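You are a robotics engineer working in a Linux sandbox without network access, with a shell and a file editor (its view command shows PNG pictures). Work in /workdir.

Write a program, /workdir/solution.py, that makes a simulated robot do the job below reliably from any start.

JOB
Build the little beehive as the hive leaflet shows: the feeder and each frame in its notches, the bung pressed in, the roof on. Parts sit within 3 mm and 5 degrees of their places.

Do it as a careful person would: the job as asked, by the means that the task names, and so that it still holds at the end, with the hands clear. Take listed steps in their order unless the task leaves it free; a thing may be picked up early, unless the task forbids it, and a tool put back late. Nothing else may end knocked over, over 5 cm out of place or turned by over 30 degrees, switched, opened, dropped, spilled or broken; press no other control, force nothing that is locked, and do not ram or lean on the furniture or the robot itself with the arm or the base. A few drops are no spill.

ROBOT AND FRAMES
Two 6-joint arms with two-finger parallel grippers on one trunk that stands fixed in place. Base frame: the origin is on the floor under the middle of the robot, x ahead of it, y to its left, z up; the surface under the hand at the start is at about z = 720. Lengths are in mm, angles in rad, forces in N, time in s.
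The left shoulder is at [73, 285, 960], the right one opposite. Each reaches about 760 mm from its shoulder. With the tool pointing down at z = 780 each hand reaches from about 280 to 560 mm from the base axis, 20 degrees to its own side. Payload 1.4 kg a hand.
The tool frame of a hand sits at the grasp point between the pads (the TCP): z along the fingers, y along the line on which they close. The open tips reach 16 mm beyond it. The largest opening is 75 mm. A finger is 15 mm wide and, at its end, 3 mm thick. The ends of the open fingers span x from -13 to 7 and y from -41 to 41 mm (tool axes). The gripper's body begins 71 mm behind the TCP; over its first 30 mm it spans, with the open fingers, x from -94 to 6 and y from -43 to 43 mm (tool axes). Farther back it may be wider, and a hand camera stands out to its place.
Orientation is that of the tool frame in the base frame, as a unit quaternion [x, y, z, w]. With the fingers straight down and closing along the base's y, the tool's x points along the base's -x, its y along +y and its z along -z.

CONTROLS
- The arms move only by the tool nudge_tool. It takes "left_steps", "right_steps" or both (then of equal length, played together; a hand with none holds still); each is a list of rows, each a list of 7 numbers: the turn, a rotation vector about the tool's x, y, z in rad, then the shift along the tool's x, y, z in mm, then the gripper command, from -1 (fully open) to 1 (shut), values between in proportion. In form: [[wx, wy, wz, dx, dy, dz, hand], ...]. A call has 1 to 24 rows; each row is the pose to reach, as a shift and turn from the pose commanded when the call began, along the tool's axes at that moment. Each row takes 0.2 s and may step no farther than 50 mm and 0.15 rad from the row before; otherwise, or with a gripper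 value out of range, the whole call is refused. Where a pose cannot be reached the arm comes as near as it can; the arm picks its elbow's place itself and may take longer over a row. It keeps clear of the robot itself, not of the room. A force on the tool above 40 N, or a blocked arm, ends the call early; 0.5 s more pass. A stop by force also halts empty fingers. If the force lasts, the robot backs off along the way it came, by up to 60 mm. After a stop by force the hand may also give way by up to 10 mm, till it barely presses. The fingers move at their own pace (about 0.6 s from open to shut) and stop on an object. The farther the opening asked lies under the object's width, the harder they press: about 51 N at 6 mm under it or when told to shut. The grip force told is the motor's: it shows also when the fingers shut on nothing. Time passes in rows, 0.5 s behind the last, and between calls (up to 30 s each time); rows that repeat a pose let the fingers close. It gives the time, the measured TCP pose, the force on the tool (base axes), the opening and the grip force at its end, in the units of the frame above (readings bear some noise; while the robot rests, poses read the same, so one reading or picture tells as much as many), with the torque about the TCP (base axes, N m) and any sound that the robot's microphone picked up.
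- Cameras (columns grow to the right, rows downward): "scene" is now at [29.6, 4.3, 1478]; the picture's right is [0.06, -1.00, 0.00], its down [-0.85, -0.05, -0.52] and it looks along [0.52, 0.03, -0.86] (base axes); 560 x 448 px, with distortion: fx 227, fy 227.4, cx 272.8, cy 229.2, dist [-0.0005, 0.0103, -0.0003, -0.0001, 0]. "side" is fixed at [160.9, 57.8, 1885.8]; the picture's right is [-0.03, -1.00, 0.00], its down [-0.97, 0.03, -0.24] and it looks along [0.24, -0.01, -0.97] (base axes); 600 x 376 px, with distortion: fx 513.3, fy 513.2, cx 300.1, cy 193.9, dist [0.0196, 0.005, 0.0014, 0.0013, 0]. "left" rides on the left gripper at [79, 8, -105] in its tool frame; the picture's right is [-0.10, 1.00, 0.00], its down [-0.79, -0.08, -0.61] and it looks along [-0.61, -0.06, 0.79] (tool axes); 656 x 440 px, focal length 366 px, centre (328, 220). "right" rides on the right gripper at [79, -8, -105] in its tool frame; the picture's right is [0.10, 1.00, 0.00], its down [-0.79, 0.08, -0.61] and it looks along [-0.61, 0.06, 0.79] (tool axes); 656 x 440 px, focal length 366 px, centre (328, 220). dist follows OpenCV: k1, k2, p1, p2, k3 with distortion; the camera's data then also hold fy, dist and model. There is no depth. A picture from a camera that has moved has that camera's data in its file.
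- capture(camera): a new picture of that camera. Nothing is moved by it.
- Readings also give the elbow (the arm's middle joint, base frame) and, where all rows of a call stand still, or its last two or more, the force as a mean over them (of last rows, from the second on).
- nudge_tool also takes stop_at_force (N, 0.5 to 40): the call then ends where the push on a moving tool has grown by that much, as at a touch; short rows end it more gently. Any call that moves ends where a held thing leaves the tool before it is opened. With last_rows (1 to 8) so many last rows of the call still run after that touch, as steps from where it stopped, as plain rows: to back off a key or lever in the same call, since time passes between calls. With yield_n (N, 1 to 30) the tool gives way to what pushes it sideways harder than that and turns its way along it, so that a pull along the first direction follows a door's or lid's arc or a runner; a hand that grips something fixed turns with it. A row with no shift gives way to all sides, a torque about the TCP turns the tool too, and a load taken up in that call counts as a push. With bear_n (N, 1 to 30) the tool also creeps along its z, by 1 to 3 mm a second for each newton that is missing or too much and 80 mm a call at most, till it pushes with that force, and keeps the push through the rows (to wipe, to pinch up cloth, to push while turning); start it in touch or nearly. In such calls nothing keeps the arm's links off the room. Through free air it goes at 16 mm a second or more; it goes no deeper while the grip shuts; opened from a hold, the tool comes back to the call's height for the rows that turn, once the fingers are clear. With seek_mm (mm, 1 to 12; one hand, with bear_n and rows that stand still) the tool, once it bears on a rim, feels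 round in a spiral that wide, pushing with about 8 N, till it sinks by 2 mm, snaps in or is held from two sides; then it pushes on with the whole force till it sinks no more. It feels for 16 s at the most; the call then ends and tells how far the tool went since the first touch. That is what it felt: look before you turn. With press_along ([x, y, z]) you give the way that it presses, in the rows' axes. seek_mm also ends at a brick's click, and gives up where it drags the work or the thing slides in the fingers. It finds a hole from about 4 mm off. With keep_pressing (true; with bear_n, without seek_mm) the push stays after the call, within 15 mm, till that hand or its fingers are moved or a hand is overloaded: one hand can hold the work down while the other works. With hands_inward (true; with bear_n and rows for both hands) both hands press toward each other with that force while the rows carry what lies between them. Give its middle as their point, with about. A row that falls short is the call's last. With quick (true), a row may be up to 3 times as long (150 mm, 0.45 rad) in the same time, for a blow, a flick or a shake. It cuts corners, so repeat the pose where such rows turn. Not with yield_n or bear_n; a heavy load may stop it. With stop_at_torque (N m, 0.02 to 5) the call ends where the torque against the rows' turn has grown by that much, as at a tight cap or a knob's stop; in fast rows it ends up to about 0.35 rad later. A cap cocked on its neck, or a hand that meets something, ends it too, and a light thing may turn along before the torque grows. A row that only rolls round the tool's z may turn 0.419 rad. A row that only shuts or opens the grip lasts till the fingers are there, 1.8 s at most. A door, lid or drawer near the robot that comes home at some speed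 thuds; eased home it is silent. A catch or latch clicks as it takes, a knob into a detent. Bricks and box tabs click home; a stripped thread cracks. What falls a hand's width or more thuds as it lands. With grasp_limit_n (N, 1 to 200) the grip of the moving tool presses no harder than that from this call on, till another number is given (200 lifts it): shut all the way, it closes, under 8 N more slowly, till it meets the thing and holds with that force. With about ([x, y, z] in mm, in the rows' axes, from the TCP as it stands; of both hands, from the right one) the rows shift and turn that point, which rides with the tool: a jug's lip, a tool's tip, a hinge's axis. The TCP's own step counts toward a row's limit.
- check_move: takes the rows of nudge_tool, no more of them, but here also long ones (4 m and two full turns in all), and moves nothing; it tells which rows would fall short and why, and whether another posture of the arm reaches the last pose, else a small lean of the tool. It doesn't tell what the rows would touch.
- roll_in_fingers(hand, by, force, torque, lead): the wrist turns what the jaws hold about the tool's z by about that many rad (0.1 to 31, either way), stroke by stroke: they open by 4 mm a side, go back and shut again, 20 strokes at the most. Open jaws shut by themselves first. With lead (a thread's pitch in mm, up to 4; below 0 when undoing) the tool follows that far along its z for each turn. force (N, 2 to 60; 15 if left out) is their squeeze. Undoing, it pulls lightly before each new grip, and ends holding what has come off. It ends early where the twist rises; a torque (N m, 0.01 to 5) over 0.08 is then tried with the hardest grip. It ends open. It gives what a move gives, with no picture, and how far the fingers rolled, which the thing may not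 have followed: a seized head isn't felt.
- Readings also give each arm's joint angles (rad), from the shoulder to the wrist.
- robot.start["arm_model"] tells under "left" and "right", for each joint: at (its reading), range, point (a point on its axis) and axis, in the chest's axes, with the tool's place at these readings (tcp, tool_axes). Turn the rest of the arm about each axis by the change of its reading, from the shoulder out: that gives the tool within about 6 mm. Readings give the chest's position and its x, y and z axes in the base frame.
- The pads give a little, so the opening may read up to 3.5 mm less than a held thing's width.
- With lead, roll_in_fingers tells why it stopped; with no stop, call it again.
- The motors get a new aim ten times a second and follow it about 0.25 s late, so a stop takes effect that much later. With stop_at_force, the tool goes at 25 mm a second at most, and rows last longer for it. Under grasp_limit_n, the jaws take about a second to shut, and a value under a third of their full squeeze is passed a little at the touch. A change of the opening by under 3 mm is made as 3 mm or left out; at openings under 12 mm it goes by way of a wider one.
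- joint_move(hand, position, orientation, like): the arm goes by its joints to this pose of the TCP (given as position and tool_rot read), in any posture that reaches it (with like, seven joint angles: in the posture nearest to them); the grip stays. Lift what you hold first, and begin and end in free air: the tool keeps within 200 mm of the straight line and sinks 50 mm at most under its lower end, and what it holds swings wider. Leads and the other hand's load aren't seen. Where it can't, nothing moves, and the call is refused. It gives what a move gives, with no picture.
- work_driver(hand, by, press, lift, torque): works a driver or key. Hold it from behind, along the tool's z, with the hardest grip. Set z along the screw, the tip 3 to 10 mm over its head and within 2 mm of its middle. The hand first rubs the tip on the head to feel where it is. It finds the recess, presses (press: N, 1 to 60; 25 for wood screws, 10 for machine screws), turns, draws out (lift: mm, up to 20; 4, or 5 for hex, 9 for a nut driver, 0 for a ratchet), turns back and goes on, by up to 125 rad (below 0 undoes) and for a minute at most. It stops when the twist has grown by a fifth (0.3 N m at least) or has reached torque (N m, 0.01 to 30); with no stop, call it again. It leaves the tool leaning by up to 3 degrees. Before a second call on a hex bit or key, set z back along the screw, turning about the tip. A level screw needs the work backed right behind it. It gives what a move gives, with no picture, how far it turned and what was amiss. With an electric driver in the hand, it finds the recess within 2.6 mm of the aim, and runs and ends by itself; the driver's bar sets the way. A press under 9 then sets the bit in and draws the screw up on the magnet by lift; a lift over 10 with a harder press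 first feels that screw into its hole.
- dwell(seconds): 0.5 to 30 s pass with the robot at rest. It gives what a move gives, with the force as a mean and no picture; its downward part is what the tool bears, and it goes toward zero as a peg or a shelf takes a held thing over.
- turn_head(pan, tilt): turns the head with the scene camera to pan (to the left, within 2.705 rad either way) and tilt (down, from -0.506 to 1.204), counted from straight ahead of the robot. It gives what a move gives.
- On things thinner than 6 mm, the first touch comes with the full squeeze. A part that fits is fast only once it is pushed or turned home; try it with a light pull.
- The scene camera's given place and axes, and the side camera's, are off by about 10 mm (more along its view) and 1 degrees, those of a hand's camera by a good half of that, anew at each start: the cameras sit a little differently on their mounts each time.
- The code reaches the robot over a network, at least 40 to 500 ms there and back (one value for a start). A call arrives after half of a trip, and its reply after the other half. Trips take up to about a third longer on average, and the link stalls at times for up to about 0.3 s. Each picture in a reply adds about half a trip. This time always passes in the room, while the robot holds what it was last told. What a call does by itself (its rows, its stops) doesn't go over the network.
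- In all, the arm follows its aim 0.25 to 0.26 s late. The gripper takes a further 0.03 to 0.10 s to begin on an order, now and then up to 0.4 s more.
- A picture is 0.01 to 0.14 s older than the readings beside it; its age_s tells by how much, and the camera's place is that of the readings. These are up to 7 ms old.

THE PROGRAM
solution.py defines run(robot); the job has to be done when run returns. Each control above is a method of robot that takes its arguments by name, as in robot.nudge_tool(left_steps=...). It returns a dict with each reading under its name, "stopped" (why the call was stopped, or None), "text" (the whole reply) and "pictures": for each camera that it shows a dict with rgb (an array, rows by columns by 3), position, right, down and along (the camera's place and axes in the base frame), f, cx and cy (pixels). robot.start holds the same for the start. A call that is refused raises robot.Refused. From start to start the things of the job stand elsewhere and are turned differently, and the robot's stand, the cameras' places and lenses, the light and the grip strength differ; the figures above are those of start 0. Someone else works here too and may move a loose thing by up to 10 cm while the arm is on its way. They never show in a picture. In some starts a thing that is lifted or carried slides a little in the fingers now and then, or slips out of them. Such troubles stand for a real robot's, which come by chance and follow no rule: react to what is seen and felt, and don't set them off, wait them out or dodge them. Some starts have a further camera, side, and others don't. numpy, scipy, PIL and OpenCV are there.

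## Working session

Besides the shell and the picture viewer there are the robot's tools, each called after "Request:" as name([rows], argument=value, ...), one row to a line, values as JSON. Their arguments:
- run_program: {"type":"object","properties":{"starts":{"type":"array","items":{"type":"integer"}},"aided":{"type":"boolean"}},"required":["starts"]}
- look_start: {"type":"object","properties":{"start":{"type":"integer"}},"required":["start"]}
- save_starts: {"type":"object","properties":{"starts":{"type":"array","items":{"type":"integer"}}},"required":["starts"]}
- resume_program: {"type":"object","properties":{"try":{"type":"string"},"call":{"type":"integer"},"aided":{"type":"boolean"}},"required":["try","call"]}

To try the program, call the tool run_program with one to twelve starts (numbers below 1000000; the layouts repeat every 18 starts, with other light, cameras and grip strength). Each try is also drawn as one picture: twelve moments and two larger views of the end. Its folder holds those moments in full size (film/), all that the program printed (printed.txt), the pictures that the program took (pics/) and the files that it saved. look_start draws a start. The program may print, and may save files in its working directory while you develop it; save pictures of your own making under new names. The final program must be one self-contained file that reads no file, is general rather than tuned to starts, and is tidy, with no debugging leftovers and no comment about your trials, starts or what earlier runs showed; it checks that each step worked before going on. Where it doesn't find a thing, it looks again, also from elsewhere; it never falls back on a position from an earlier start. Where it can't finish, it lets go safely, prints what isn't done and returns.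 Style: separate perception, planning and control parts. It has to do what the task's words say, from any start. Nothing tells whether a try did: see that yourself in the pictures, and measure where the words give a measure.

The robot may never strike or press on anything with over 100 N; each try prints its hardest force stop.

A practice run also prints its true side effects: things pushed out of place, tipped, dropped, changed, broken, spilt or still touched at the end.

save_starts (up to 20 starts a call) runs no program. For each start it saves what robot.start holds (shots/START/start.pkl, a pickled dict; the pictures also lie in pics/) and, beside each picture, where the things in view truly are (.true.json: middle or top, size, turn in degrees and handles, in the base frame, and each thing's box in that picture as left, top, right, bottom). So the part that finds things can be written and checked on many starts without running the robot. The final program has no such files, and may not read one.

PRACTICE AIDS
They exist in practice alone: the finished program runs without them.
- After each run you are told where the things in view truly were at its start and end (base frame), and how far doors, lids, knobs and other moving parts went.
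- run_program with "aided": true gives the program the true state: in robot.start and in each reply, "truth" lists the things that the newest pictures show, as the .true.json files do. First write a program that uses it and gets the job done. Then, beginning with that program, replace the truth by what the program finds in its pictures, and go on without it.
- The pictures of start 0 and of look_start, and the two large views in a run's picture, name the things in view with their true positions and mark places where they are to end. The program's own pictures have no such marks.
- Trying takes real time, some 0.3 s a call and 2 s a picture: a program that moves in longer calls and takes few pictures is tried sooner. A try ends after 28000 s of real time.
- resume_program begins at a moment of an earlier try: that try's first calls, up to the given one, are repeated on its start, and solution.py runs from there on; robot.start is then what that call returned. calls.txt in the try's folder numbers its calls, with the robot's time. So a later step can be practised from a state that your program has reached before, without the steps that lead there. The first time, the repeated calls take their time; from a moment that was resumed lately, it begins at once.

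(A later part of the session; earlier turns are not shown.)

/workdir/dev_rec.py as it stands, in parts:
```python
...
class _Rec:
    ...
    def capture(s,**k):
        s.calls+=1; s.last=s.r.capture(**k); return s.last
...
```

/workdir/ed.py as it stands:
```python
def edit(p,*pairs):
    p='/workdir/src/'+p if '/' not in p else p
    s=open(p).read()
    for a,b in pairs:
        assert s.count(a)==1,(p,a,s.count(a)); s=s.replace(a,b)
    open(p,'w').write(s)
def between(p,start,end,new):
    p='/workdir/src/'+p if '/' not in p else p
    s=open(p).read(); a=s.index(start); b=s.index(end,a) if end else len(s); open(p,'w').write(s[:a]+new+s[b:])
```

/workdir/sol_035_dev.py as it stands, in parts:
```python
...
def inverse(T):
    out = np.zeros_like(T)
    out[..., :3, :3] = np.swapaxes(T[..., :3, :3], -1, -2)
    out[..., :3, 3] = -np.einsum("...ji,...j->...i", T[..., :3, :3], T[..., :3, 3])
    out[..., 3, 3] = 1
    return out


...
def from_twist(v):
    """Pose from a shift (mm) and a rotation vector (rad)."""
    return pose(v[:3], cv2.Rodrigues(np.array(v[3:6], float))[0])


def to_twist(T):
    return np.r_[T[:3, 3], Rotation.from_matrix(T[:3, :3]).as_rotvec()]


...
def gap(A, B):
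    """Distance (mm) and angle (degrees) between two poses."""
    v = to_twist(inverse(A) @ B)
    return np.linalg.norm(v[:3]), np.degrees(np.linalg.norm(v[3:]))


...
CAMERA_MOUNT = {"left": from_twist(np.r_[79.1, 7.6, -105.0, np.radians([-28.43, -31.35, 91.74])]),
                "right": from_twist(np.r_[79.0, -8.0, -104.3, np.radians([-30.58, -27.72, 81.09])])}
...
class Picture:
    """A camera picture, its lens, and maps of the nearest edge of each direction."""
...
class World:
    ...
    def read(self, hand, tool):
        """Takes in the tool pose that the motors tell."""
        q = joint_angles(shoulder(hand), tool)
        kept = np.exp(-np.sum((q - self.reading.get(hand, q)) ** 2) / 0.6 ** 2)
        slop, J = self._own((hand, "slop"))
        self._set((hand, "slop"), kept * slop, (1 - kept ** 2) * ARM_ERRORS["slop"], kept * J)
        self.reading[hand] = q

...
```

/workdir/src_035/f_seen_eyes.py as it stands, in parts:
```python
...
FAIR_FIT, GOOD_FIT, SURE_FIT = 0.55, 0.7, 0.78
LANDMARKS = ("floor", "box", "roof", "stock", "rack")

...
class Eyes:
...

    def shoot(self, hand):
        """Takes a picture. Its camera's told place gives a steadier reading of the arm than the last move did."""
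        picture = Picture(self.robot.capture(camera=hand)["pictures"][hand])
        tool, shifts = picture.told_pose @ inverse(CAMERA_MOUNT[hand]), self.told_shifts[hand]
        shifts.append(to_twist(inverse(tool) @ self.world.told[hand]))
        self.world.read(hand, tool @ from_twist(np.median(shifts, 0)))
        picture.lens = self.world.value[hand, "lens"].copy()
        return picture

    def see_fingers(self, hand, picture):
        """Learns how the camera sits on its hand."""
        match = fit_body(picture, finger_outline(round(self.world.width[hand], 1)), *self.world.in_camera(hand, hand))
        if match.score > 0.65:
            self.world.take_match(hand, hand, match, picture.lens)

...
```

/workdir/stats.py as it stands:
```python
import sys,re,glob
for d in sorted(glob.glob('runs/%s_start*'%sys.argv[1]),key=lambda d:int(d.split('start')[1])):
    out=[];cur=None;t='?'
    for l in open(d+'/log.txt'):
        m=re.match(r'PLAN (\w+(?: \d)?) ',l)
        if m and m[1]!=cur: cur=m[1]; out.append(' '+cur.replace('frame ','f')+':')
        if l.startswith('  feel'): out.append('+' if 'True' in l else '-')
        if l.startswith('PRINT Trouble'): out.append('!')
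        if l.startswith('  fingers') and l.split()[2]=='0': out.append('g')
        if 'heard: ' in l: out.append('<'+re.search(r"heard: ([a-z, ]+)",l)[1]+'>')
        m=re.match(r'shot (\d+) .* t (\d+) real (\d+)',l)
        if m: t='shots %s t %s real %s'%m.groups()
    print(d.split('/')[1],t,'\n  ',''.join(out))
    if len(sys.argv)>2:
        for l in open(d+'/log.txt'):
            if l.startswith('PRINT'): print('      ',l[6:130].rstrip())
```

```bash
cd /workdir && cat src/l_scout.py; sed -n 1,40p mock.py
```

```text
# ======================================================================================
# Control II: taking the cameras round to find the parts
# ======================================================================================

# Corners of each hand's side of the table, from the middle of the site.
ZONES = {"left": ((-230, 190), (220, 520)), "right": ((-250, -610), (190, -70))}
HOMES = {"crown": "right", "feeder": "right", "slide": "right", "bung": "right", "box": "left", "roof": "left"}
# Heights on the parts at which another part may come to lie.
TOPS = {"floor": (DECK,), "box": (BOX_HEIGHT,), "rack": (RACK_LEDGE + 10,),
        "crown": (CROWN_THICKNESS, CROWN_HEIGHT), "roof": (46,)}


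def middle_of(world, name):
    return apply(world.pose(name), part_of(name).body.middle)


def around(point, reach):
    return point[:2] - reach, point[:2] + reach


def grid(low, high, z, step=35.0):
    xs, ys = (np.linspace(low[k], high[k], 2 + int((high[k] - low[k]) / step)) for k in (0, 1))
    return np.array([(x, y, z) for x in xs for y in ys])


def lying_poses(world, name, fallen_at=None):
    """The ways a part may lie: on the table or a board, and after a fall also on the things round that place."""
    levels = {BOARD} if name == "stock" else {TABLE, BOARD}
    for other in world.holder if fallen_at is not None else ():
        body, T = part_of(other).body, world.pose(other)
        if other != name and body.distance(apply(inverse(T), np.array([[*fallen_at[:2], T[2, 3]]])), 99.0)[0] < 80:
            levels |= {8 * round((T[2, 3] + z) / 8) for z in TOPS.get(other.split()[0], ())}
    return [shift(z=z) @ rest for rest in part_of(name).rests for z in sorted(levels)]


def stands_out(sightings, lead):
    """Whether the best sighting fits well, and better than any other guess by a lead that grows with its size."""
    rival = max([s.weight for s in sightings if s.differs(sightings[0])] + [0])
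    needed = rival + max(lead, 3) * (1 + rival / 400)
    return bool(sightings) and sightings[0].rating > 0.58 and sightings[0].weight > needed


class Scout:
    def __init__(self, world, arms, eyes):
        self.world, self.arms, self.eyes = world, arms, eyes
        self.last_seen, self.last_rest, self.fallen = {}, {}, {}

    def place_camera(self, hand, wish):
        posture = viewpoint(self.world, hand, wish)
        if posture is None:
            raise Mishap(f"the {hand} camera has no place to look from")
        self.arms.go(hand, posture, None if self.world.held(hand) else OPEN_WIDTH)

    def view_of(self, hand, wish):
        self.place_camera(hand, wish)
        picture = self.eyes.shoot(hand)
        self.eyes.see_landmark(hand, picture, wish.subjects)
        return View(self.world, hand, picture)

    def zone(self, hand):
        return [self.world.site()[:2, 3] + corner for corner in ZONES[hand]]

    def anchor(self, hand):
        """Finds the hive's floor, and learns from it how the hand and its camera truly stand."""
        world, known = self.world, "floor" in self.world.holder
        for k, guess in enumerate(((480, 20), (590, 0), (390, 20), (480, -60), (590, 70), (500, 120), (500, -120))):
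            middle = world.pose("floor")[:2, 3] - (20, 0) if known else np.array(guess)
            points = grid(middle - (130, 170), middle + (130, 170), TABLE + DECK)
            self.place_camera(hand, Wish(points, 400, (0.45 + 0.1 * k, -0.2 * SIDE[hand], -1), ["floor"]))
            picture = self.eyes.shoot(hand)
            self.eyes.see_fingers(hand, picture)
            zone = around(middle, 90) if known else ((300, -200), (720, 200))
            if self.eyes.spot(hand, picture, "floor", zone, 0.76 - 0.035 * k):
                return
        raise Mishap("the hive's floor is not to be seen")

    def find_hive(self, hand):
        """Finds the hive anew, by the uppermost of its large parts."""
        world, pile = self.world, self.world.pile("floor")
        top = [name for name in ("floor", "box", "crown") if name in pile][-1]
        middle = middle_of(world, top)
        for lean in (0.0, 0.4, -0.4):
            self.place_camera(hand, Wish(grid(*around(middle, 160), middle[2]), 420, (0.5, lean, -1), pile))
            picture = self.eyes.shoot(hand)
            self.eyes.see_landmark(hand, picture, pile)
            if self.eyes.spot(hand, picture, top, around(middle, 130), 0.58, pile):
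                return
        raise Mishap("the hive is not to be seen")

    def open_table(self, zone):
        """Points just over the table, where a part could lie."""
        points = grid(*zone, BOARD + 8)
        return points[distances(points, scenery(self.world), 5.0) > 0]

    def next_view(self, hand, zone, views):
        """A view of that stretch of the zone which the views so far have shown least."""
        points = self.open_table(zone)
        shown = np.reshape([view.shows(points) & (np.linalg.norm(points - view.eye, axis=1) < 600) for view in views],
                           (len(views), len(points)))
        weights = np.exp(-((points[:, None] - points) ** 2).sum(2) / (2 * 120.0 ** 2)) * 0.15 ** shown.sum(0)
        k = weights.sum(1).argmax()
        earlier = [unit(points[k] - view.eye) for view, showed in zip(views, shown[:, k]) if showed]
        slant = np.clip((points[k, 0] - 250) / 500, 0.1, 0.7)
        return self.view_of(hand, Wish(points, 370, (slant, 0, -1), (), earlier, weights[k] ** 0.8))

    def tour(self, hand, views, share):
        """Adds views of a hand's side of the table till they show so much of it."""
        zone, views = self.zone(hand), list(views)
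        points = self.open_table(zone)
        while len(views) < 2 or len(views) < 5 and np.any([view.shows(points) for view in views], 0).mean() < share:
            views.append(self.next_view(hand, zone, views))
        return views

    def sight(self, name, views, zone, guesses=()):
        rests = lying_poses(self.world, name, self.fallen.get(name))
        return self.believe(name, search(views, name, rests, *zone, guesses))

    def believe(self, name, sightings):
        """Believes the best of a part's sightings, if it is any good; gives them all."""
        self.world.forget(name)
        if sightings and sightings[0].rating > 0.5:
            best = sightings[0]
            doubt = best.covariance + doubt_about(part_of(name).body.middle, 2.5, 0.8)
            self.world.put(name, inverse(self.world.pose("floor")) @ best.T, doubt, on="floor")
        return sightings

    def settle(self, name, hand, views, zone, sightings):
        """Looks from ever new places till one sighting of a part stands out; tells if one does."""
        world, views, sights = self.world, list(views), []
        for _ in range(7):
            if stands_out(sightings, 15 - 4 * len(sights)):
                return True
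            if name in world.holder and len(sights) < (4 if sightings[0].rating > 0.58 else 1):
                views.append(self.view_of(hand, Wish.of(world, name, (1, 0, -1), sights)))
                sights.append(unit(middle_of(world, name) - views[-1].eye))
            else:
                zone, sights = self.zone(hand), []
                views.append(self.next_view(hand, zone, views))
            sightings = self.sight(name, views[-7:], zone, [s.T for s in sightings[:3]])
        world.forget(name)
        return False

    def lose(self, name, fallen=False):
        self.last_seen[name] = middle_of(self.world, name)
        self.fallen[name] = self.last_seen[name] if fallen else None
        self.world.forget(name)

    def find(self, name):
        """Looks for a part round where it was last seen, then all over the table."""
        home = HOMES.get(name, "right")
        places = [(hand, self.zone(hand)) for hand in (home, OTHER[home])]
        if name in self.last_seen:
            point = self.last_seen[name]
            places.insert(0, ("left" if point[1] > 0 else "right", around(point, 140)))
        seat = SEATS[name]
        guesses = [self.last_rest[name]] if name in self.last_rest else []
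        guesses += [self.world.pose(seat.base) @ seat.place] if self.fallen.get(name) is not None else []
        for hand, zone in places:
            self.arms.park(OTHER[hand])
            views = [self.next_view(hand, zone, [])]
            views.append(self.next_view(hand, zone, views))
            if self.settle(name, hand, views, zone, self.sight(name, views, zone, guesses)):
                return
        raise Mishap(f"the {name} is not to be seen")

    def find_rack(self):
        """Finds the rack with its frames; gives the views of that side of the table."""
        world, zone = self.world, self.zone("right")
        middle = world.pose("floor")[:2, 3] + (-100, -300)
        points = np.vstack([grid(middle - (100, 160), middle + (100, 160), z, 50) for z in (BOARD, BOARD + 85)])
        for lean in (0.0, 0.4, -0.4):
            picture = self.view_of("right", Wish(points, 370, (0.6, lean, -0.8))).picture
            if self.eyes.spot("right", picture, "stock", zone, FAIR_FIT):
                break
        views = self.tour("right", [View(world, "right", picture)], 0.93)
        sightings = self.sight("stock", views, zone, [world.pose("stock")] if "stock" in world.holder else [])
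        if not self.settle("stock", "right", views, zone, sightings):
            raise Mishap("the rack of frames is not to be seen")
        world.put("rack", pose(), spread(0.3, 0.05), on="stock")
        world.forget("stock")
        for name, y in zip(FRAMES, NOTCHES):
            world.put(name, shift(0, y, RACK_LEDGE), spread((1.5, 0.7, 0.3), 0.7), on="rack", holder="rack")
        return views

    def survey(self):
        """Finds the floor, the rack and as many of the parts as show."""
        world = self.world
        for hand in SIDE:
            self.arms.park(hand)
        self.anchor("left")
        self.view_of("left", Wish(apply(world.pose("floor"), PARTS["floor"].body.corners), 300, (0.7, -0.3, -0.7)))
        views = {"left": self.tour("left", [], 0.8)}
        self.arms.park("left")
        self.anchor("right")
        views["right"] = self.find_rack()
        hung = {"feeder": [world.pose("rack") @ shift(0, NOTCHES[5], RACK_LEDGE)]}
        found = {name: self.sight(name, views[hand], self.zone(hand), hung.get(name, ()))
                 for name, hand in HOMES.items()}
        world.surveyed_site = world.site()
        for name, hand in HOMES.items():
            if not stands_out(found[name], 15):
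                self.arms.park(OTHER[hand])
                self.settle(name, hand, views[hand], self.zone(hand), found[name])
        return True
# offline logic test: kinematic robot, perception faked from the truth.  mock.py layout[,..] [parts..]
import sys,os,pickle,time,glob,traceback
for f in sorted(glob.glob('/workdir/src/*.py')): exec(compile(open(f).read(),f,'exec'))
np.set_printoptions(precision=1,suppress=True,linewidth=200)
TRUE=pickle.load(open('/workdir/v/truth18.pkl','rb')); VERB=os.environ.get('V')
def tilt_of(T): return np.degrees(np.arccos(np.clip(T[2, 2], -1, 1)))
def say(*a):
    if VERB: print('   ',*a,flush=True)
class Mock:
    class Refused(Exception): pass
    def __init__(s,i):
        s.rng=r=np.random.default_rng(i); s.P={k:v.copy() for k,v in TRUE[i%18].items() if k!='stock'}; s.t=0; s.calls=0
        for n in s.P:   # rest on whatever is below
            if n in('slide','roof','crown','feeder','bung','box') and not (n=='feeder' and s.P[n][2,3]>803):
                low=apply(s.P[n],part_of(n).body.corners)[:,2].min(); s.P[n][2,3]+=max(0,720-low)
        s.off={h:r.normal(size=6)*np.radians([1,1,1.2,1.8,1.8,1.8]) for h in SIDE}; s.base={h:shoulder(h)@from_twist(r.normal(size=6)*[4,4,3,.006,.006,.006]) for h in SIDE}
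        s.mount={h:CAMERA_MOUNT[h]@from_twist(r.normal(size=6)*[3,3,3,.008,.008,.008]) for h in SIDE}
        s.told={'left':shift(274,13,984)@DOWN,'right':shift(286,-270,1022)@DOWN}; s.cmd=dict(s.told); s.w={h:75.0 for h in SIDE}; s.hold={}; s.hits={}; s.kg={}
        s.start=s.reply(None)
    def links(s,h,told=None):
        q=joint_angles(shoulder(h),s.told[h] if told is None else told)
        return link_poses(s.base[h],q+s.off[h]+FLEX*gravity_torques(link_poses(shoulder(h),q),*(s.world.load[h] if hasattr(s,'world') else ())))
    def reply(s,stopped):
        r=dict(t=s.t,stopped=stopped,text='',pictures={})
        for h in SIDE: r.update({h+'_position':s.told[h][:3,3].copy(),h+'_tool_rot':Rotation.from_matrix(s.told[h][:3,:3]).as_quat(),h+'_width':s.w[h],h+'_force':[0,0,0],h+'_grasp_force':50.0*(h in s.hold)})
        return r
    def extent(s,h,T):
        back,front=-9,5; pts=np.array([(x,y,z) for x,z in ((0,13),(0,8),(-8,6),(3,4),(-8,0)) for y in np.arange(-s.w[h]/2-.01,s.w[h]/2+.2,.2)]); best=None
        for n,P in s.P.items():
            if n in('rack','floor'): continue
            loc=apply(inverse(P)@T,pts); ins=np.min([so.depth(loc) for so in part_of(n).body.solids],0)<0
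            if ins.any() and (best is None or ins.sum()>best[0]): best=(ins.sum(),n,pts[ins,1].min(),pts[ins,1].max())
        return best
    def nudge_tool(s,left_steps=None,right_steps=None,**o):
        s.calls+=1; h='left' if left_steps else 'right'; rows=left_steps or right_steps; C=s.cmd[h]; last=pose(); stopped=None
        assert 1<=len(rows)<=24
        for v in rows:
            D=from_twist(np.r_[v[3:6],v[:3]]); mm,deg=gap(last,D); assert mm<=50 and deg<=8.59,(mm,deg); last=D; s.t+=.2
            q=joint_angles(shoulder(h),C@D); qc=np.clip(q,JOINT_LOW,JOINT_HIGH); T=link_poses(shoulder(h),qc)[-1]; s.cmd[h]=T
            if gap(T,C@D)[0]>8: s.hits['limit '+h]=round(max(s.hits.get('limit '+h,0),gap(T,C@D)[0]))
```

```bash
cd /workdir && python - <<'E'
from ed import *
between('f_seen_eyes.py','    def shoot(self, hand):','    def see_fingers','''    def capture(self, hand):
        """Takes a picture, and tells how far the arm has moved since the last move ended.
        The camera's told place gives a steadier reading of the arm than that move did."""
        picture = Picture(self.robot.capture(camera=hand)["pictures"][hand])
        tool, shifts = picture.told_pose @ inverse(CAMERA_MOUNT[hand]), self.told_shifts[hand]
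        shifts.append(to_twist(inverse(tool) @ self.world.told[hand]))
        tool = tool @ from_twist(np.median(shifts, 0))
        self.world.read(hand, tool)
        picture.lens = self.world.value[hand, "lens"].copy()
        return picture, gap(tool, self.world.told[hand])

    def shoot(self, hand):
        """A picture from a hand at rest; one that is still settling is not where it is told to be."""
        picture, moved = self.capture(hand)
        if np.greater(moved, AT_REST).any():
            self.robot.dwell(seconds=1.5)
            picture, _ = self.capture(hand)
        return picture

''')
edit('f_seen_eyes.py',('''LANDMARKS = (''','''AT_REST = (2.2, 0.35)  # mm and degrees by which two readings of a resting hand may differ
LANDMARKS = ('''))
E
./build.sh dev_rec.py; grep -n "shoot\|capture" mock.py replay.py | cut -c1-200; cat src/g_space.py
```

```text
2935 solution.py
mock.py:80:    def capture(s,camera):
# ======================================================================================
# Planning I: free space and routes through it
# ======================================================================================

# The robot's plate, mast and shoulders: with room round the plate, and without it for where space is cramped.
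UPPER_TRUNK = [block((-100, 75), (-75, 75), (0, 1600)), *[block((-10, 122), span(238, 362, s), (0, 985)) for s in BOTH]]
ROOMY_TRUNK, BARE_TRUNK = (Body([block((-100, 157 + room), (-417 - room, 417 + room), (0, 880)), *UPPER_TRUNK], 0)
                           for room in (11, 0))
TABLE_TOP = Body([block((0, 2000), (-2000, 2000), (0, TABLE))], 0)
# Room that the arms keep out of till they have seen what is there.
UNSEEN = Body([block((150, 2000), (-2000, 2000), (0, 850)), block((560, 2000), (-280, 280), (0, 1000)),
               block((-500, 2000), (-2000, -640), (0, 2000))], 0)
TRAVEL_GAPS = (18.0, 10.0, 4.0)


def obstacles(world, without=()):
    room = [BARE_TRUNK if world.cramped else ROOMY_TRUNK, TABLE_TOP] + [UNSEEN] * (world.surveyed_site is None)
    return [(body, pose()) for body in room] + scenery(world, without)


class Space:
    """Where one arm may be, among the given bodies and with the given load (a part and its pose in the tool)."""

    def __init__(self, world, hand, bodies, load=None):
        self.hand, self.bodies, self.load = hand, bodies, load
        self.base, self.bias = world.value[hand, "base"], world.bias(hand, world.reading[hand])

    @classmethod
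    def now(cls, world, hand):
        name = world.held(hand)
        bodies = obstacles(world, world.pile(name) if name else ()) + arm_bodies(world, OTHER[hand])
        return cls(world, hand, bodies, name and (part_of(name), world.value[name]))

    def solve(self, tools):
        """Postures for tool poses, and how far (rad) they stay from the joints' limits."""
        q = joint_angles(self.base, tools)
        return q, np.where(q[..., 2] > 0.3, joint_margin(q - self.bias), -1.0)

    def tool(self, q):
        return link_poses(self.base, q)[..., -1, :, :]

    def clearance(self, q, width, limit=30.0):
        """For each of several postures, the least gap that the arm and its load leave."""
        balls = arm_balls(round(width))
        links = link_poses(self.base, q)
        points = np.concatenate([apply(links[:, k], balls[balls[:, 0] == k, 1:4]) for k in (1, 2, 3, 6)], 1)
        radii = balls[:, 4] + 2.0 * (balls[:, 4] > 0)
        gaps = (distances(points, self.bodies, radii + limit) - radii).min(1)
        if self.load:
            part, grip = self.load
            poses, arm = links[:, -1] @ grip, balls[:, 0] < 6
            own = distances(apply(inverse(poses), points[:, arm]), [(part.body, pose())], radii[arm] + limit)
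            others = distances(apply(poses, part.skin), self.bodies, limit)
            gaps = np.min([gaps, (own - radii[arm]).min(1), others.min(1)], 0)
        return gaps

    def sweep(self, a, b, step=12.0):
        """Postures from a to b, about `step` mm apart."""
        return np.linspace(a, b, 2 + int(travel(a, b) / step))

    def waypoints(self, ends):
        """Postures that a route between two ends may lead through."""
        tools = self.tool(ends)
        ways = [shift(z=up) @ T @ shift(z=-back) for T in tools for up, back in
                ((25, 0), (60, 0), (120, 0), (200, 0), (0, 30), (0, 80), (70, 70), (160, 90))]
        ways += [shift(x, y, 0) @ T for T in tools for x, y in ((-60, 0), (0, 50), (0, -50))]
        between, margin = self.solve(np.array(ways))
        high = [(heading, lean, 1.75, 1.1, 0, 0) for heading in (-0.9, -0.4, 0, 0.4, 0.9) for lean in (-0.5, 0.05)]
        middles = [ends.mean(0) + [0, -lift, 0, 0, 0, 0] for lift in (0.2, 0.45, 0.7)]
        middles += [end + [0, -lift, 0, 0, 0, 0] for end in ends for lift in (0.3, 0.6)]
        return np.vstack([between[margin > 0.03], high, middles])

    def connect(self, ends, waypoints, width, least_gap):
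        """The shortest way through some waypoints that keeps a gap; near its ends it may run closer to things."""
        end_gaps = self.clearance(ends, width)

        def free(postures):
            away = travel(postures[:, None], ends)
            needed = np.minimum(least_gap, (end_gaps - 1.5 + 0.12 * np.maximum(away - 25, 0)).min(1))
            return self.clearance(postures, width) >= needed

        nodes = np.vstack([ends, waypoints[(joint_margin(waypoints - self.bias) > 0.03) & free(waypoints)]])
        lengths = travel(nodes[:, None], nodes) + 40
        tried = np.zeros(lengths.shape, bool)
        for _ in range(150):
            before = dijkstra(lengths, indices=0, return_predecessors=True)[1]
            if before[1] < 0:
                break
            path = [1]
            while path[0]:
                path.insert(0, before[path[0]])
            for a, b in zip(path, path[1:]):
                if not tried[a, b] and not free(self.sweep(nodes[a], nodes[b], min(16.0, 1.5 * least_gap))).all():
                    lengths[a, b] = lengths[b, a] = np.inf
                    break
                tried[a, b] = tried[b, a] = True
            else:
                return nodes[path]
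        return None

    def route(self, start, goal, width):
        """Postures to pass through from start to goal, or None. Narrower ways are tried only where no wide one is."""
        ends = np.array([start, goal])
        waypoints = self.waypoints(ends)
        scattered = np.repeat(ends, 40, 0) + np.random.default_rng(0).normal(size=(80, 6)) * 0.15
        for least_gap, more in itertools.product(TRAVEL_GAPS, (scattered[:0], scattered)):
            route = self.connect(ends, np.vstack([waypoints, more]), width, least_gap)
            if route is not None:
                return route
        return None


def travel(a, b):
    """About how far (mm) the hand moves between two postures."""
    return np.linalg.norm((a - b) * [450, 450, 350, 220, 190, 110], axis=-1)


def parking(world, hand, others=()):
    """A posture that keeps an arm out of the way, also of these postures of the other arm."""
    postures = np.array([(SIDE[hand] * heading, lean, elbow, wrist, 0, 0) for heading in (0, 0.5, 1.0)
                         for lean, elbow, wrist in ((-0.5, 1.75, 1.3), (-0.3, 1.15, 1.4))])
    bodies = obstacles(world, world.holder) + [body for q in others for body in arm_bodies(world, OTHER[hand], q)]
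    return postures[Space(world, hand, bodies).clearance(postures, OPEN_WIDTH, 70.0).argmax()]
```

Request:
run_program(starts=[145,147,149,152,155,160])

```text
start 145: the program ran to its end; ended at 1248 s after 603 calls; force stops 0; side effects: none; picture: runs/037_start145/film.png
truly, at the start (base frame, mm): hive box middle [450.0, 330.0, 782.0], turned -87.0 degrees; entrance slide middle [463.0, -539.0, 725.0], turned 79.0 degrees; comb frame middle [458.0, -190.0, 776.0], turned -90.0 degrees; comb frame middle [458.0, -224.0, 776.0], turned -90.0 degrees; comb frame middle [458.0, -258.0, 776.0], turned -90.0 degrees; comb frame middle [458.0, -292.0, 776.0], turned -90.0 degrees; comb frame middle [458.0, -326.0, 776.0], turned -90.0 degrees; syrup feeder middle [480.0, -453.0, 770.0], turned 117.0 degrees; crown board middle [620.0, -290.0, 743.0], turned -90.0 degrees; hive roof middle [718.0, 397.0, 762.0], turned 51.0 degrees; cork bung middle [356.0, -493.0, 731.0], turned -112.0 degrees; frame board middle [540.0, -320.0, 767.0], turned -90.0 degrees; hive floor middle [545.0, 0.0, 739.0], turned -90.0 degrees; bottled plums jar middle [363.0, -720.0, 1003.0], turned -176.0 degrees; bottled plums jar middle [486.0, -720.0, 1003.0], turned 168.0 degrees
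truly, at the end (base frame, mm): hive box middle [561.0, 0.0, 802.0], turned -91.0 degrees; entrance slide middle [486.0, 0.0, 788.0], turned -91.0 degrees; comb frame middle [567.0, 84.0, 812.0], turned 89.0 degrees; comb frame middle [565.0, 51.0, 812.0], turned -91.0 degrees; comb frame middle [566.0, 16.0, 812.0], turned -90.0 degrees; comb frame middle [566.0, -18.0, 812.0], turned -91.0 degrees; comb frame middle [566.0, -51.0, 812.0], turned -91.0 degrees; syrup feeder middle [566.0, -86.0, 812.0], turned 89.0 degrees; crown board middle [565.0, -1.0, 868.0], turned -92.0 degrees; hive roof middle [566.0, 1.0, 878.0], turned -91.0 degrees; bottled ratatouille jar middle [122.0, -721.0, 1003.0], turned -166.0 degrees; bottled plums jar middle [363.0, -720.0, 1003.0], turned -176.0 degrees; bottled plums jar middle [486.0, -720.0, 1003.0], turned 168.0 degrees
Trouble: the roof did not go into its place.
Trouble: the roof did not go into its place.
Trouble: there is no room to lay the roof down.
The hive is built.

start 147: the program ran to its end; ended at 935 s after 487 calls; force stops 0; side effects: none; picture: runs/037_start147/film.png
truly, at the start (base frame, mm): hive box middle [305.0, 473.0, 782.0], turned 73.0 degrees; entrance slide middle [419.0, -412.0, 728.0], turned -3.0 degrees; comb frame middle [334.0, -129.0, 776.0], turned -91.0 degrees; comb frame middle [334.0, -163.0, 776.0], turned -91.0 degrees; comb frame middle [333.0, -197.0, 776.0], turned -91.0 degrees; comb frame middle [333.0, -231.0, 776.0], turned -91.0 degrees; comb frame middle [333.0, -265.0, 776.0], turned -91.0 degrees; syrup feeder middle [332.0, -299.0, 776.0], turned -91.0 degrees; crown board middle [495.0, -230.0, 743.0], turned -91.0 degrees; hive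 roof middle [555.0, 420.0, 760.0], turned 94.0 degrees; cork bung middle [242.0, -464.0, 731.0], turned 63.0 degrees; frame board middle [415.0, -260.0, 767.0], turned -91.0 degrees; hive floor middle [395.0, 50.0, 739.0], turned -90.0 degrees; hive leaflet middle [688.0, 33.0, 853.0], turned -91.0 degrees; bottled plums jar middle [336.0, -670.0, 1003.0], turned 168.0 degrees; bottled plums jar middle [213.0, -670.0, 1003.0], turned -176.0 degrees
truly, at the end (base frame, mm): hive box middle [411.0, 49.0, 802.0], turned -90.0 degrees; entrance slide middle [336.0, 50.0, 788.0], turned -90.0 degrees; comb frame middle [415.0, 134.0, 812.0], turned -90.0 degrees; comb frame middle [416.0, 101.0, 812.0], turned 90.0 degrees; comb frame middle [417.0, 67.0, 812.0], turned -90.0 degrees; comb frame middle [416.0, 32.0, 812.0], turned -90.0 degrees; comb frame middle [417.0, -2.0, 812.0], turned -90.0 degrees; syrup feeder middle [417.0, -36.0, 812.0], turned -90.0 degrees; crown board middle [416.0, 49.0, 868.0], turned -90.0 degrees; hive roof middle [415.0, 50.0, 878.0], turned -90.0 degrees; cork bung middle [416.0, -33.0, 868.0], turned -163.0 degrees; bottled plums jar middle [336.0, -670.0, 1003.0], turned 168.0 degrees; bottled plums jar middle [213.0, -670.0, 1003.0], turned -176.0 degrees
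Trouble: the left arm was stopped in row 6 (left hand): the held thing left the tool; the commanded pose is now the measured one.
Trouble: the right arm was stopped in row 3 (right hand): the held thing left the tool; the commanded pose is now the measured one.
The hive is built.

start 149: the program ran to its end; ended at 871 s after 498 calls; force stops 0; side effects: none; picture: runs/037_start149/film.png
truly, at the start (base frame, mm): hive box middle [393.0, 348.0, 782.0], turned -91.0 degrees; entrance slide middle [371.0, -523.0, 725.0], turned 166.0 degrees; comb frame middle [445.0, -193.0, 776.0], turned -91.0 degrees; comb frame middle [444.0, -227.0, 776.0], turned -91.0 degrees; comb frame middle [443.0, -261.0, 776.0], turned -91.0 degrees; comb frame middle [443.0, -295.0, 776.0], turned -91.0 degrees; comb frame middle [442.0, -329.0, 776.0], turned -91.0 degrees; syrup feeder middle [540.0, -517.0, 766.0], turned -176.0 degrees; crown board middle [666.0, -336.0, 743.0], turned -5.0 degrees; hive roof middle [632.0, 374.0, 763.0], turned 164.0 degrees; cork bung middle [646.0, -185.0, 741.0], turned -10.0 degrees; bottled plums jar middle [313.0, -720.0, 1003.0], turned -176.0 degrees; bottled plums jar middle [436.0, -720.0, 1003.0], turned 168.0 degrees; bottled ratatouille jar middle [72.0, -721.0, 1003.0], turned -166.0 degrees; bottled pears jar middle [314.0, -725.0, 683.0], turned 162.0 degrees; bottled pears jar middle [193.0, -725.0, 683.0], turned -155.0 degrees
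truly, at the end (base frame, mm): hive box middle [511.0, 0.0, 802.0], turned -90.0 degrees; entrance slide middle [436.0, 0.0, 788.0], turned -90.0 degrees; comb frame middle [516.0, 85.0, 812.0], turned -89.0 degrees; comb frame middle [516.0, 51.0, 812.0], turned -90.0 degrees; comb frame middle [517.0, 17.0, 812.0], turned -90.0 degrees; comb frame middle [516.0, -17.0, 812.0], turned -90.0 degrees; comb frame middle [517.0, -50.0, 812.0], turned -90.0 degrees; syrup feeder middle [517.0, -85.0, 812.0], turned -90.0 degrees; crown board middle [516.0, -1.0, 868.0], turned -90.0 degrees; hive roof middle [516.0, 1.0, 878.0], turned 90.0 degrees; cork bung middle [516.0, -83.0, 868.0], turned 11.0 degrees; bottled plums jar middle [313.0, -720.0, 1003.0], turned -176.0 degrees; bottled ratatouille jar middle [72.0, -721.0, 1003.0], turned -166.0 degrees; bottled plums jar middle [436.0, -720.0, 1003.0], turned 168.0 degrees
The hive is built.

start 152: the program ran to its end; ended at 958 s after 495 calls; force stops 0; side effects: none; picture: runs/037_start152/film.png
truly, at the start (base frame, mm): hive box middle [398.0, 427.0, 782.0], turned -104.0 degrees; entrance slide middle [388.0, -454.0, 728.0], turned 15.0 degrees; comb frame middle [455.0, -149.0, 776.0], turned -88.0 degrees; comb frame middle [456.0, -183.0, 776.0], turned -88.0 degrees; comb frame middle [457.0, -217.0, 776.0], turned -88.0 degrees; comb frame middle [459.0, -250.0, 776.0], turned -88.0 degrees; comb frame middle [460.0, -284.0, 776.0], turned -88.0 degrees; syrup feeder middle [461.0, -318.0, 776.0], turned -88.0 degrees; crown board middle [643.0, -265.0, 743.0], turned 99.0 degrees; hive roof middle [677.0, 453.0, 762.0], turned 58.0 degrees; cork bung middle [380.0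, -362.0, 733.0], turned 3.0 degrees; frame board middle [541.0, -276.0, 767.0], turned -88.0 degrees; hive floor middle [545.0, 50.0, 739.0], turned -90.0 degrees; bottled plums jar middle [486.0, -670.0, 1003.0], turned 168.0 degrees; bottled pears jar middle [364.0, -675.0, 683.0], turned 162.0 degrees
truly, at the end (base frame, mm): hive box middle [562.0, 49.0, 802.0], turned -90.0 degrees; entrance slide middle [486.0, 49.0, 788.0], turned -90.0 degrees; comb frame middle [567.0, 133.0, 812.0], turned 90.0 degrees; comb frame middle [566.0, 100.0, 812.0], turned 90.0 degrees; comb frame middle [565.0, 66.0, 812.0], turned -90.0 degrees; comb frame middle [566.0, 32.0, 812.0], turned -90.0 degrees; comb frame middle [566.0, -2.0, 812.0], turned -90.0 degrees; syrup feeder middle [566.0, -36.0, 812.0], turned -90.0 degrees; crown board middle [566.0, 49.0, 868.0], turned -90.0 degrees; hive roof middle [564.0, 51.0, 878.0], turned -90.0 degrees; cork bung middle [565.0, -33.0, 868.0], turned 11.0 degrees; bottled plums jar middle [363.0, -670.0, 1003.0], turned -176.0 degrees; bottled ratatouille jar middle [122.0, -671.0, 1003.0], turned -166.0 degrees; bottled plums jar middle [486.0, -670.0, 1003.0], turned 168.0 degrees
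The hive is built.

start 155: the program ran to its end; ended at 1000 s after 446 calls; force stops 0; side effects: none; picture: runs/037_start155/film.png
truly, at the start (base frame, mm): hive box middle [323.0, 353.0, 782.0], turned -78.0 degrees; entrance slide middle [391.0, -477.0, 743.0], turned 102.0 degrees; comb frame middle [358.0, -240.0, 776.0], turned -90.0 degrees; comb frame middle [358.0, -274.0, 776.0], turned -90.0 degrees; comb frame middle [358.0, -308.0, 776.0], turned -90.0 degrees; comb frame middle [358.0, -342.0, 776.0], turned -90.0 degrees; comb frame middle [358.0, -376.0, 776.0], turned -90.0 degrees; syrup feeder middle [283.0, -154.0, 760.0], turned 134.0 degrees; crown board middle [520.0, -340.0, 743.0], turned -90.0 degrees; hive roof middle [579.0, 358.0, 762.0], turned -114.0 degrees; cork bung middle [339.0, -539.0, 733.0], turned 98.0 degrees; bottled plums jar middle [263.0, -770.0, 1003.0], turned -176.0 degrees; bottled plums jar middle [386.0, -770.0, 1003.0], turned 168.0 degrees; hive floor middle [445.0, -50.0, 739.0], turned -90.0 degrees; bottled pears jar middle [143.0, -775.0, 683.0], turned -155.0 degrees; bottled pears jar middle [264.0, -775.0, 683.0], turned 162.0 degrees
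truly, at the end (base frame, mm): hive box middle [466.0, -51.0, 802.0], turned -91.0 degrees; entrance slide middle [391.0, -50.0, 788.0], turned -91.0 degrees; comb frame middle [474.0, 34.0, 812.0], turned -91.0 degrees; comb frame middle [472.0, -1.0, 812.0], turned -91.0 degrees; comb frame middle [472.0, -35.0, 812.0], turned -92.0 degrees; comb frame middle [471.0, -69.0, 812.0], turned -92.0 degrees; comb frame middle [470.0, -103.0, 812.0], turned -91.0 degrees; syrup feeder middle [469.0, -137.0, 812.0], turned 88.0 degrees; crown board middle [471.0, -51.0, 868.0], turned -92.0 degrees; hive roof middle [470.0, -50.0, 878.0], turned 89.0 degrees; cork bung middle [469.0, -133.0, 868.0], turned -121.0 degrees; bottled plums jar middle [263.0, -770.0, 1003.0], turned -176.0 degrees; bottled ratatouille jar middle [22.0, -771.0, 1003.0], turned -166.0 degrees; bottled plums jar middle [386.0, -770.0, 1003.0], turned 168.0 degrees
Trouble: the right arm was stopped in row 5 (right hand): the held thing left the tool; the commanded pose is now the measured one.
Trouble: the right fingers did not close on the crown as they should.
The hive is built.

start 160: the program ran to its end; ended at 871 s after 435 calls; force stops 0; side effects: none; picture: runs/037_start160/film.png
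truly, at the start (base frame, mm): hive box middle [343.0, 382.0, 782.0], turned -94.0 degrees; entrance slide middle [334.0, -441.0, 728.0], turned -65.0 degrees; comb frame middle [375.0, -129.0, 776.0], turned -93.0 degrees; comb frame middle [373.0, -163.0, 776.0], turned -93.0 degrees; comb frame middle [371.0, -197.0, 776.0], turned -93.0 degrees; comb frame middle [369.0, -231.0, 776.0], turned -93.0 degrees; comb frame middle [368.0, -265.0, 776.0], turned -93.0 degrees; syrup feeder middle [257.0, -227.0, 760.0], turned 7.0 degrees; crown board middle [531.0, -238.0, 743.0], turned -93.0 degrees; hive roof middle [530.0, 370.0, 763.0], turned -94.0 degrees; cork bung middle [380.0, -315.0, 741.0], turned 38.0 degrees; frame board middle [450.0, -263.0, 767.0], turned -93.0 degrees; hive floor middle [445.0, 50.0, 739.0], turned -90.0 degrees
truly, at the end (base frame, mm): hive box middle [461.0, 50.0, 802.0], turned -90.0 degrees; entrance slide middle [386.0, 50.0, 788.0], turned -90.0 degrees; comb frame middle [466.0, 135.0, 812.0], turned -90.0 degrees; comb frame middle [467.0, 101.0, 812.0], turned -90.0 degrees; comb frame middle [467.0, 68.0, 812.0], turned -90.0 degrees; comb frame middle [466.0, 34.0, 812.0], turned -90.0 degrees; comb frame middle [466.0, 0.0, 812.0], turned -90.0 degrees; syrup feeder middle [466.0, -34.0, 812.0], turned -90.0 degrees; crown board middle [467.0, 50.0, 868.0], turned -90.0 degrees; hive roof middle [466.0, 51.0, 878.0], turned 89.0 degrees; cork bung middle [467.0, -32.0, 868.0], turned 121.0 degrees; bottled plums jar middle [263.0, -670.0, 1003.0], turned -176.0 degrees; bottled plums jar middle [386.0, -670.0, 1003.0], turned 168.0 degrees; bottled ratatouille jar middle [22.0, -671.0, 1003.0], turned -166.0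 degrees
Trouble: the right arm was stopped in row 4 (right hand): the held thing left the tool; the commanded pose is now the measured one.
The hive is built.
```

```bash
cd /workdir; python stats.py 037 v | cut -c1-200; grep -c dwell runs/037_start*/calls.txt; grep -n -v "^shot" runs/037_start155/log.txt | grep -n -E "PLAN|PRINT|see (floor|box) .*\[ ?-?[2-9]\.|feel|NOTE" | cut -c1-170 | head -120
```

```text
037_start145 shots 174 t 1234 real 5696 
    box:g+ slide:gg+ feeder:g+ f1:gg+ f2:g+ f3:g+ f4:g+ f5:g+ crown:g+ bung:g+g<snap> roof:g--------!g-----++-!g!g+
       Trouble: the roof did not go into its place.
       Trouble: the roof did not go into its place.
       Trouble: there is no room to lay the roof down.
       The hive is built.
037_start147 shots 148 t 926 real 3800 
    box:g+ slide:gggg+ feeder:g+ f1:g!gg+ f2:gg+ f3:g+ f4:g+ f5:g+ crown:g!gg+ bung:g++g<snap> roof:g+
       Trouble: the left arm was stopped in row 6 (left hand): the held thing left the tool; the commanded pose is now the measured
       Trouble: the right arm was stopped in row 3 (right hand): the held thing left the tool; the commanded pose is now the measur
       The hive is built.
037_start149 shots 159 t 862 real 3768 
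    box:g+ slide:gg+ feeder:g+ f1:g+ f2:g+ f3:g+ f4:g+ f5:g+ crown:g++++++g+ bung:g+g<snap> roof:g+
       The hive is built.
037_start152 shots 142 t 946 real 3968 
    box:g+ slide:gg+ feeder:g+ f1:gg+g+ f2:gg+ f3:g+ f4:g+ f5:g+ crown:gg+ bung:g+g<snap> roof:g+
       The hive is built.
037_start155 shots 139 t 989 real 3932 
    box:g++ slide:gg+ feeder:g+ f1:g+ f2:g+ f3:g+ f4:g!gg+ f5:g+ crown:g!g+ bung:g+g<snap> roof:g+
       Trouble: the right arm was stopped in row 5 (right hand): the held thing left the tool; the commanded pose is now the measur
       Trouble: the right fingers did not close on the crown as they should.
       The hive is built.
037_start160 shots 132 t 862 real 3614 
    box:g+ slide:g!ggg+ feeder:g+ f1:g+ f2:g+ f3:g+ f4:g+ f5:g+ crown:g+ bung:g+g<snap> roof:g+
       Trouble: the right arm was stopped in row 4 (right hand): the held thing left the tool; the commanded pose is now the measur
       The hive is built.
runs/037_start145/calls.txt:2
runs/037_start147/calls.txt:0
runs/037_start149/calls.txt:2
runs/037_start152/calls.txt:0
runs/037_start155/calls.txt:0
runs/037_start160/calls.txt:1
7:9:   see floor True 0.85 n842 [-4.4 -3.5  4.3 -1.5 -0.1 -0.2]
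16:22:   see floor True 0.82 n444 [ 4.2 -3.1  0.7 -0.3 -0.3  0. ]
48:62:PLAN box ['l w13 t11 a0 @[-60.   0.  69.]']
50:65:   see box True 0.84 n632 [ 3.  -2.3  1.6 -0.3  0.   0.7]
55:71:PLAN box ['l w13 t12 a0 @[-60.  -0.  67.]']
60:78:   see floor True 0.77/0.77 n422 [-2.2  0.7 -0.7  0.1  0.2  0.1]
68:88:  feel True [0.6 4.8] [3.3, -1.2, -2.1] call 53
72:94:   see floor True 0.61/0.79 n352 [ 6.6 -1.5  0.2  0.1 -0.1 -1.1]
75:98:   see floor True 0.27/0.88 n29 [ 4.9 -4.   3.3 -0.5 -0.6 -0.5]
80:104:  feel True [1.1 4.4] [0.5, -1.2, -3.2] call 61
96:123:PLAN slide ['r~ w66 t90 a0 @[ 5.  0. 20.]', 'l w18 t24 a0 @[-18.   0.  67.]']
105:134:PLAN slide ['r~ w66 t89 a0 @[ 6.  0. 21.]', 'l w18 t24 a0 @[-18.   0.  67.]']
118:150:PLAN slide ['l w18 t24 a0 @[-17.  -0.  67.]']
132:168:  feel True [0.9 2.2] [-0.2, -0.3, 2.7] call 111
150:190:PLAN feeder ['r w18 t9 a0 @[ 0.  0. -0.]']
159:201:PLAN feeder ['r w18 t10 a0 @[-0.  0. -0.]']
173:219:  feel True [1.  3.5] [6.6, 3.4, 0.6] call 142
191:241:PLAN frame 1 ['r w18 t29 a0 @[0. 0. 0.]']
200:252:PLAN frame 1 ['r w18 t30 a0 @[-0.  0. -0.]']
214:270:  feel True [2.2 3.8] [5.2, 3.5, 2.3] call 174
232:292:PLAN frame 2 ['r w18 t29 a0 @[0. 0. 0.]']
240:302:PLAN frame 2 ['r w18 t29 a0 @[-2.  0. -1.]']
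254:320:  feel True [1.1 3.4] [2.0, 3.0, 1.4] call 206
272:342:PLAN frame 3 ['r w18 t19 a0 @[-0.  0.  0.]']
280:352:PLAN frame 3 ['r w18 t19 a0 @[-1. -0. -0.]']
294:370:  feel True [1.4 3.8] [2.8, 1.7, 0.5] call 236
312:392:PLAN frame 4 ['r w18 t19 a0 @[-0.  0.  0.]']
319:400:  NOTE 251 stopped in row 5 (right hand): the held thing left the tool; the commanded pose is now the measured one [] [0.3, -0.5, 0.6] [1.1, -0.1, 0.6]
320:401:PRINT Trouble: the right arm was stopped in row 5 (right hand): the held thing left the tool; the commanded pose is now the measured one.
330:413:PLAN frame 4 ['r w18 t19 a0 @[-0.  0.  0.]']
338:423:PLAN frame 4 ['r w18 t19 a0 @[ 1. -0.  0.]']
352:441:  feel True [1.5 2.9] [-2.1, -1.9, 0.7] call 281
370:463:PLAN frame 5 ['r w18 t19 a0 @[-0.  0.  0.]']
378:473:PLAN frame 5 ['r w18 t19 a0 @[-1. -0.  1.]']
392:491:  feel True [0.8 4.8] [-3.0, -2.8, 5.5] call 314
410:513:PLAN crown ['r w13 t19 a0 @[-0.  0. 20.]']
418:522:PRINT Trouble: the right fingers did not close on the crown as they should.
421:525:PLAN crown ['r w13 t19 a0 @[-30.   0.  20.]']
431:537:PLAN crown ['r w13 t39 a0 @[ 0.  0. 20.]']
439:547:PLAN crown ['r w13 t40 a0 @[ 0.  0. 20.]']
444:554:   see box True 0.75/0.76 n282 [-2.6 -1.9 -1.4  0.   0.3 -0.3]
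452:564:  feel True [1.5 1.9] [0.1, 0.1, 0.4] call 356
465:581:   see box None 0.96 n10 [-2.  -0.7 -1.3 -0.2  0.3  0.2]
475:592:PLAN bung ['r w31 t19 a0 @[ 0.  0. 20.]']
483:602:PLAN bung ['r w31 t24 a0 @[-1. -2. 19.]']
496:619:  feel True [1.8 3.6] [2.4, 0.1, 0.9] call 388
520:648:  NOTE 406  ['heard: snap'] [1.0, -0.6, -1.0] [2.7, 1.0, 5.8]
531:660:PLAN roof ['l w15 t45 a0 @[ 0. -0. 57.]']
539:670:PLAN roof ['l w15 t45 a0 @[-0.  0. 57.]']
552:687:  feel True [1.5 2. ] [0.3, -0.2, -2.3] call 436
571:710:PRINT The hive is built.
```

```bash
cd /workdir && sed -n 62,122p runs/037_start155/log.txt | cut -c1-140; grep -E "^(4[0-9]|5[0-9]|6[0-4]) " runs/037_start155/trace.txt | cut -c1-170
```

```text
PLAN box ['l w13 t11 a0 @[-60.   0.  69.]']
  go left [255.8 358.1 861. ] call 34
shot 15 left call 35 t 211 real 1108 cpu 206 mem 630
   see box True 0.84 n632 [ 3.  -2.3  1.6 -0.3  0.   0.7]
  line_up [ 0.6 -0.3] call 36
  line_up [ 0.4 -0.6] call 39
  fingers left 0 13.9 58.2 [1.9, 0.5, 0.5]
shot 16 left call 42 t 222 real 1156 cpu 207 mem 630
   see box True 0.83 n342 [ 0.2 -0.   0.5 -0.  -0.2 -0. ]
PLAN box ['l w13 t12 a0 @[-60.  -0.  67.]']
  go left [401.1 -48.5 856.4] call 44
  go right [ 289.6 -255.2  965.8] call 45
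shot 17 left call 46 t 235 real 1232 cpu 209 mem 630
   see floor True 0.85 n154 [ 0.4 -1.2  1.2 -0.1 -0.1 -0.1]
   see box True 0.81 n347 [-0.3 -0.5 -2.5 -0.3  0.2 -0.2]
shot 18 right call 47 t 235 real 1240 cpu 210 mem 630
   see floor True 0.77/0.77 n422 [-2.2  0.7 -0.7  0.1  0.2  0.1]
   see box True 0.86 n416 [-0.9  0.3 -1.5  0.4 -0.  -0.1]
  line_up [ 2.1 -0.9] call 48
shot 19 left call 50 t 240 real 1265 cpu 211 mem 630
   see floor True 0.88 n50 [-0.3  0.1 -0.1  0.   0.   0. ]
   see box True 0.85 n347 [ 0.3 -0.5  1.3 -0.4 -0.1  0. ]
shot 20 right call 51 t 240 real 1273 cpu 212 mem 630
   see floor True 0.78/0.77 n406 [ 0.3 -0.1  0.4  0.  -0.  -0. ]
   see box True 0.86 n416 [-0.4  0.  -0.8  0.4  0.1 -0. ]
  line_up [ 0.6 -0.2] call 52
  feel True [0.6 4.8] [3.3, -1.2, -2.1] call 53
  bear -0.15 [400.5 -45.8 828.7] [5.4, -6.7, -0.4] call 54
shot 21 left call 55 t 247 real 1303 cpu 213 mem 630
   see floor True 0.87 n32 [-1.2 -1.  -0.2 -0.2  0.2 -0.2]
   see box True 0.84 n345 [ 0.2 -0.6  0.5 -0.5 -0.1 -0. ]
shot 22 right call 56 t 247 real 1311 cpu 214 mem 630
   see floor True 0.61/0.79 n352 [ 6.6 -1.5  0.2  0.1 -0.1 -1.1]
   see box True 0.86 n394 [-0.1  0.4  6.5  2.9 -0.6  0.2]
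  misfit box [ 2.2 12.7  0.8] sd [0.6 1.3 0.9 0.3 0.2 0.2] [-1.4  1.7 36.3]
shot 23 left call 58 t 251 real 1331 cpu 215 mem 630
   see floor True 0.27/0.88 n29 [ 4.9 -4.   3.3 -0.5 -0.6 -0.5]
   see box True 0.84 n348 [-0.1 -1.3  3.   1.   0.1 -0.2]
shot 24 right call 59 t 251 real 1340 cpu 216 mem 630
   see floor True 0.77/0.77 n417 [-0.3  0.7 -0.7 -0.1  0.1  0.1]
   see box True 0.87 n425 [-0.6  1.4  0.5 -0.2 -0.4  0. ]
  line_up [1.1 0.3] call 60
  feel True [1.1 4.4] [0.5, -1.2, -3.2] call 61
  bear -0.15 [402.9 -39.3 822. ] [1.6, -0.6, -0.2] call 62
shot 25 left call 63 t 258 real 1374 cpu 217 mem 630
   see floor True 0.94 n30 [-1.   0.8 -0.5  0.2  0.2 -0. ]
   see box True 0.82 n348 [ 0.2  0.   0.1  0.3 -0.1  0.1]
shot 26 right call 64 t 258 real 1382 cpu 218 mem 630
   see floor True 0.77/0.76 n414 [-0.5  0.2 -0.3 -0.   0.  -0. ]
   see box True 0.87 n382 [-0.7  1.7 -0.   0.   0.2 -0.1]
  misfit box [ 1.6 -0.3  0. ] sd [0.4 0.6 0.5 0.2 0.2 0.2] [-1.   1.5 29.1]
  bear 0.0 [403.3 -38.9 822.3] [0.6, -0.3, -0.8] call 65
  fingers left 42 41.8 0.1 [1.1, -1.7, -0.9]
  misfit box [ 2.  -0.3  0.1] sd [1.6 1.6 1.3 1.  1.  1. ] [-1.   2.  29.1]
shot 27 left call 68 t 266 real 1410 cpu 219 mem 630
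   see floor True 0.90 n34 [ 0.1  0.8 -0.3  0.2  0.  -0. ]
   see box True 0.84 n628 [ 0.5 -1.9 -0.5 -0.4 -0.   0.1]
  misfit box [ 0.7 -0.5  0.1] sd [0.4 0.6 0.7 0.3 0.2 0.2] [-0.5  0.4 28.9]
  misfit box [ 0.7 -0.5  0.1] sd [0.4 0.6 0.7 0.3 0.2 0.2] [-0.5  0.4 28.9]
  misfit box [ 0.7 -0.5  0.1] sd [0.4 0.6 0.7 0.3 0.2 0.2] [-0.5  0.4 28.9]
  misfit slide [431.7   5.8 166.8] sd [3.6 3.1 4.  0.9 1.1 1.1] [-104.2 -439.9    1.4]
40 l 3 t220.1 [266.2 346.3 806.2] lead [ 0.2 -0.7 -1.1] [-0.2  0.2 -0.1] F [1.9 0.5 0.5] w 13.9 58.2 
41 l 3 t221.6 [265.4 346.1 826.1] lead [13.9  2.9  6.3] [ 0.6 -3.1 -0.3] F [-0.6 -1.  -4.2] w 13.9 57.9 
43 l 3 t225.2 [264.2 346.6 885.9] lead [12.7  2.1  7.4] [ 0.7 -3.3 -0.4] F [-0.1 -1.3 -7.3] w 13.9 57.6 
44 l 18 t230.0 [395.4 -60.6 859.1] lead [ 9.6 -3.9 12.7] [-1.3 -2.8  0.1] F [ 7.2 -8.2 -3.4] w 13.9 58.5 
45 r 19 t234.9 [ 292.  -255.3  962.5] lead [ 0.3 -0.5 -1. ] [-0.2  0.1  0.1] F [ 3.5 -0.9  2.8] w 75.0 0.0 
48 l 1 t239.0 [397.4 -56.7 861.8] lead [11.7 -5.2 19.2] [-2.1 -3.7  0.1] F [-2.8  2.1 -5.8] w 13.9 58.0 
49 l 2 t240.3 [398.  -58.5 845.4] lead [ 9.3 -6.4 13.7] [-1.7 -3.1 -0.1] F [-7.2  6.  -3.5] w 13.9 57.8 
52 l 1 t244.3 [397.2 -57.7 844.9] lead [10.9 -5.  15.3] [-1.6 -3.2 -0.1] F [ 0.9 -0.5 -2.6] w 13.9 58.4 
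53 l 3 t245.8 [397.4 -58.5 835.7] lead [10.3 -6.   8. ] [-1.4 -2.8 -0. ] F [ 3.3 -1.2 -2.1] w 13.9 57.8 
54 l 2 t247.0 [394.5 -57.7 831.9] lead [-1.6  2.2 -2.7] [0.6 0.7 0.1] F [ 5.4 -6.7 -0.4] w 13.9 57.8 
57 l 3 t251.2 [400.9 -53.5 839.2] lead [10.4 -6.  22.2] [-2.3 -2.9 -0.4] F [ 0.  -0.4 -6.2] w 13.9 57.8 
60 l 1 t255.3 [403.6 -56.1 843.2] lead [12.9 -7.  20.6] [-2.6 -3.3 -0.3] F [-3.2  3.2 -5.2] w 13.9 58.5 
61 l 4 t256.9 [404.1 -56.3 833.2] lead [10.9 -5.6 10.9] [-1.6 -2.6 -0.2] F [ 0.5 -1.2 -3.2] w 13.9 57.9 
62 l 3 t258.4 [401.4 -54.5 827.3] lead [-3.1  2.9  0.2] [0.6 0.9 0.3] F [ 1.6 -0.6 -0.2] w 13.9 58.0 
```

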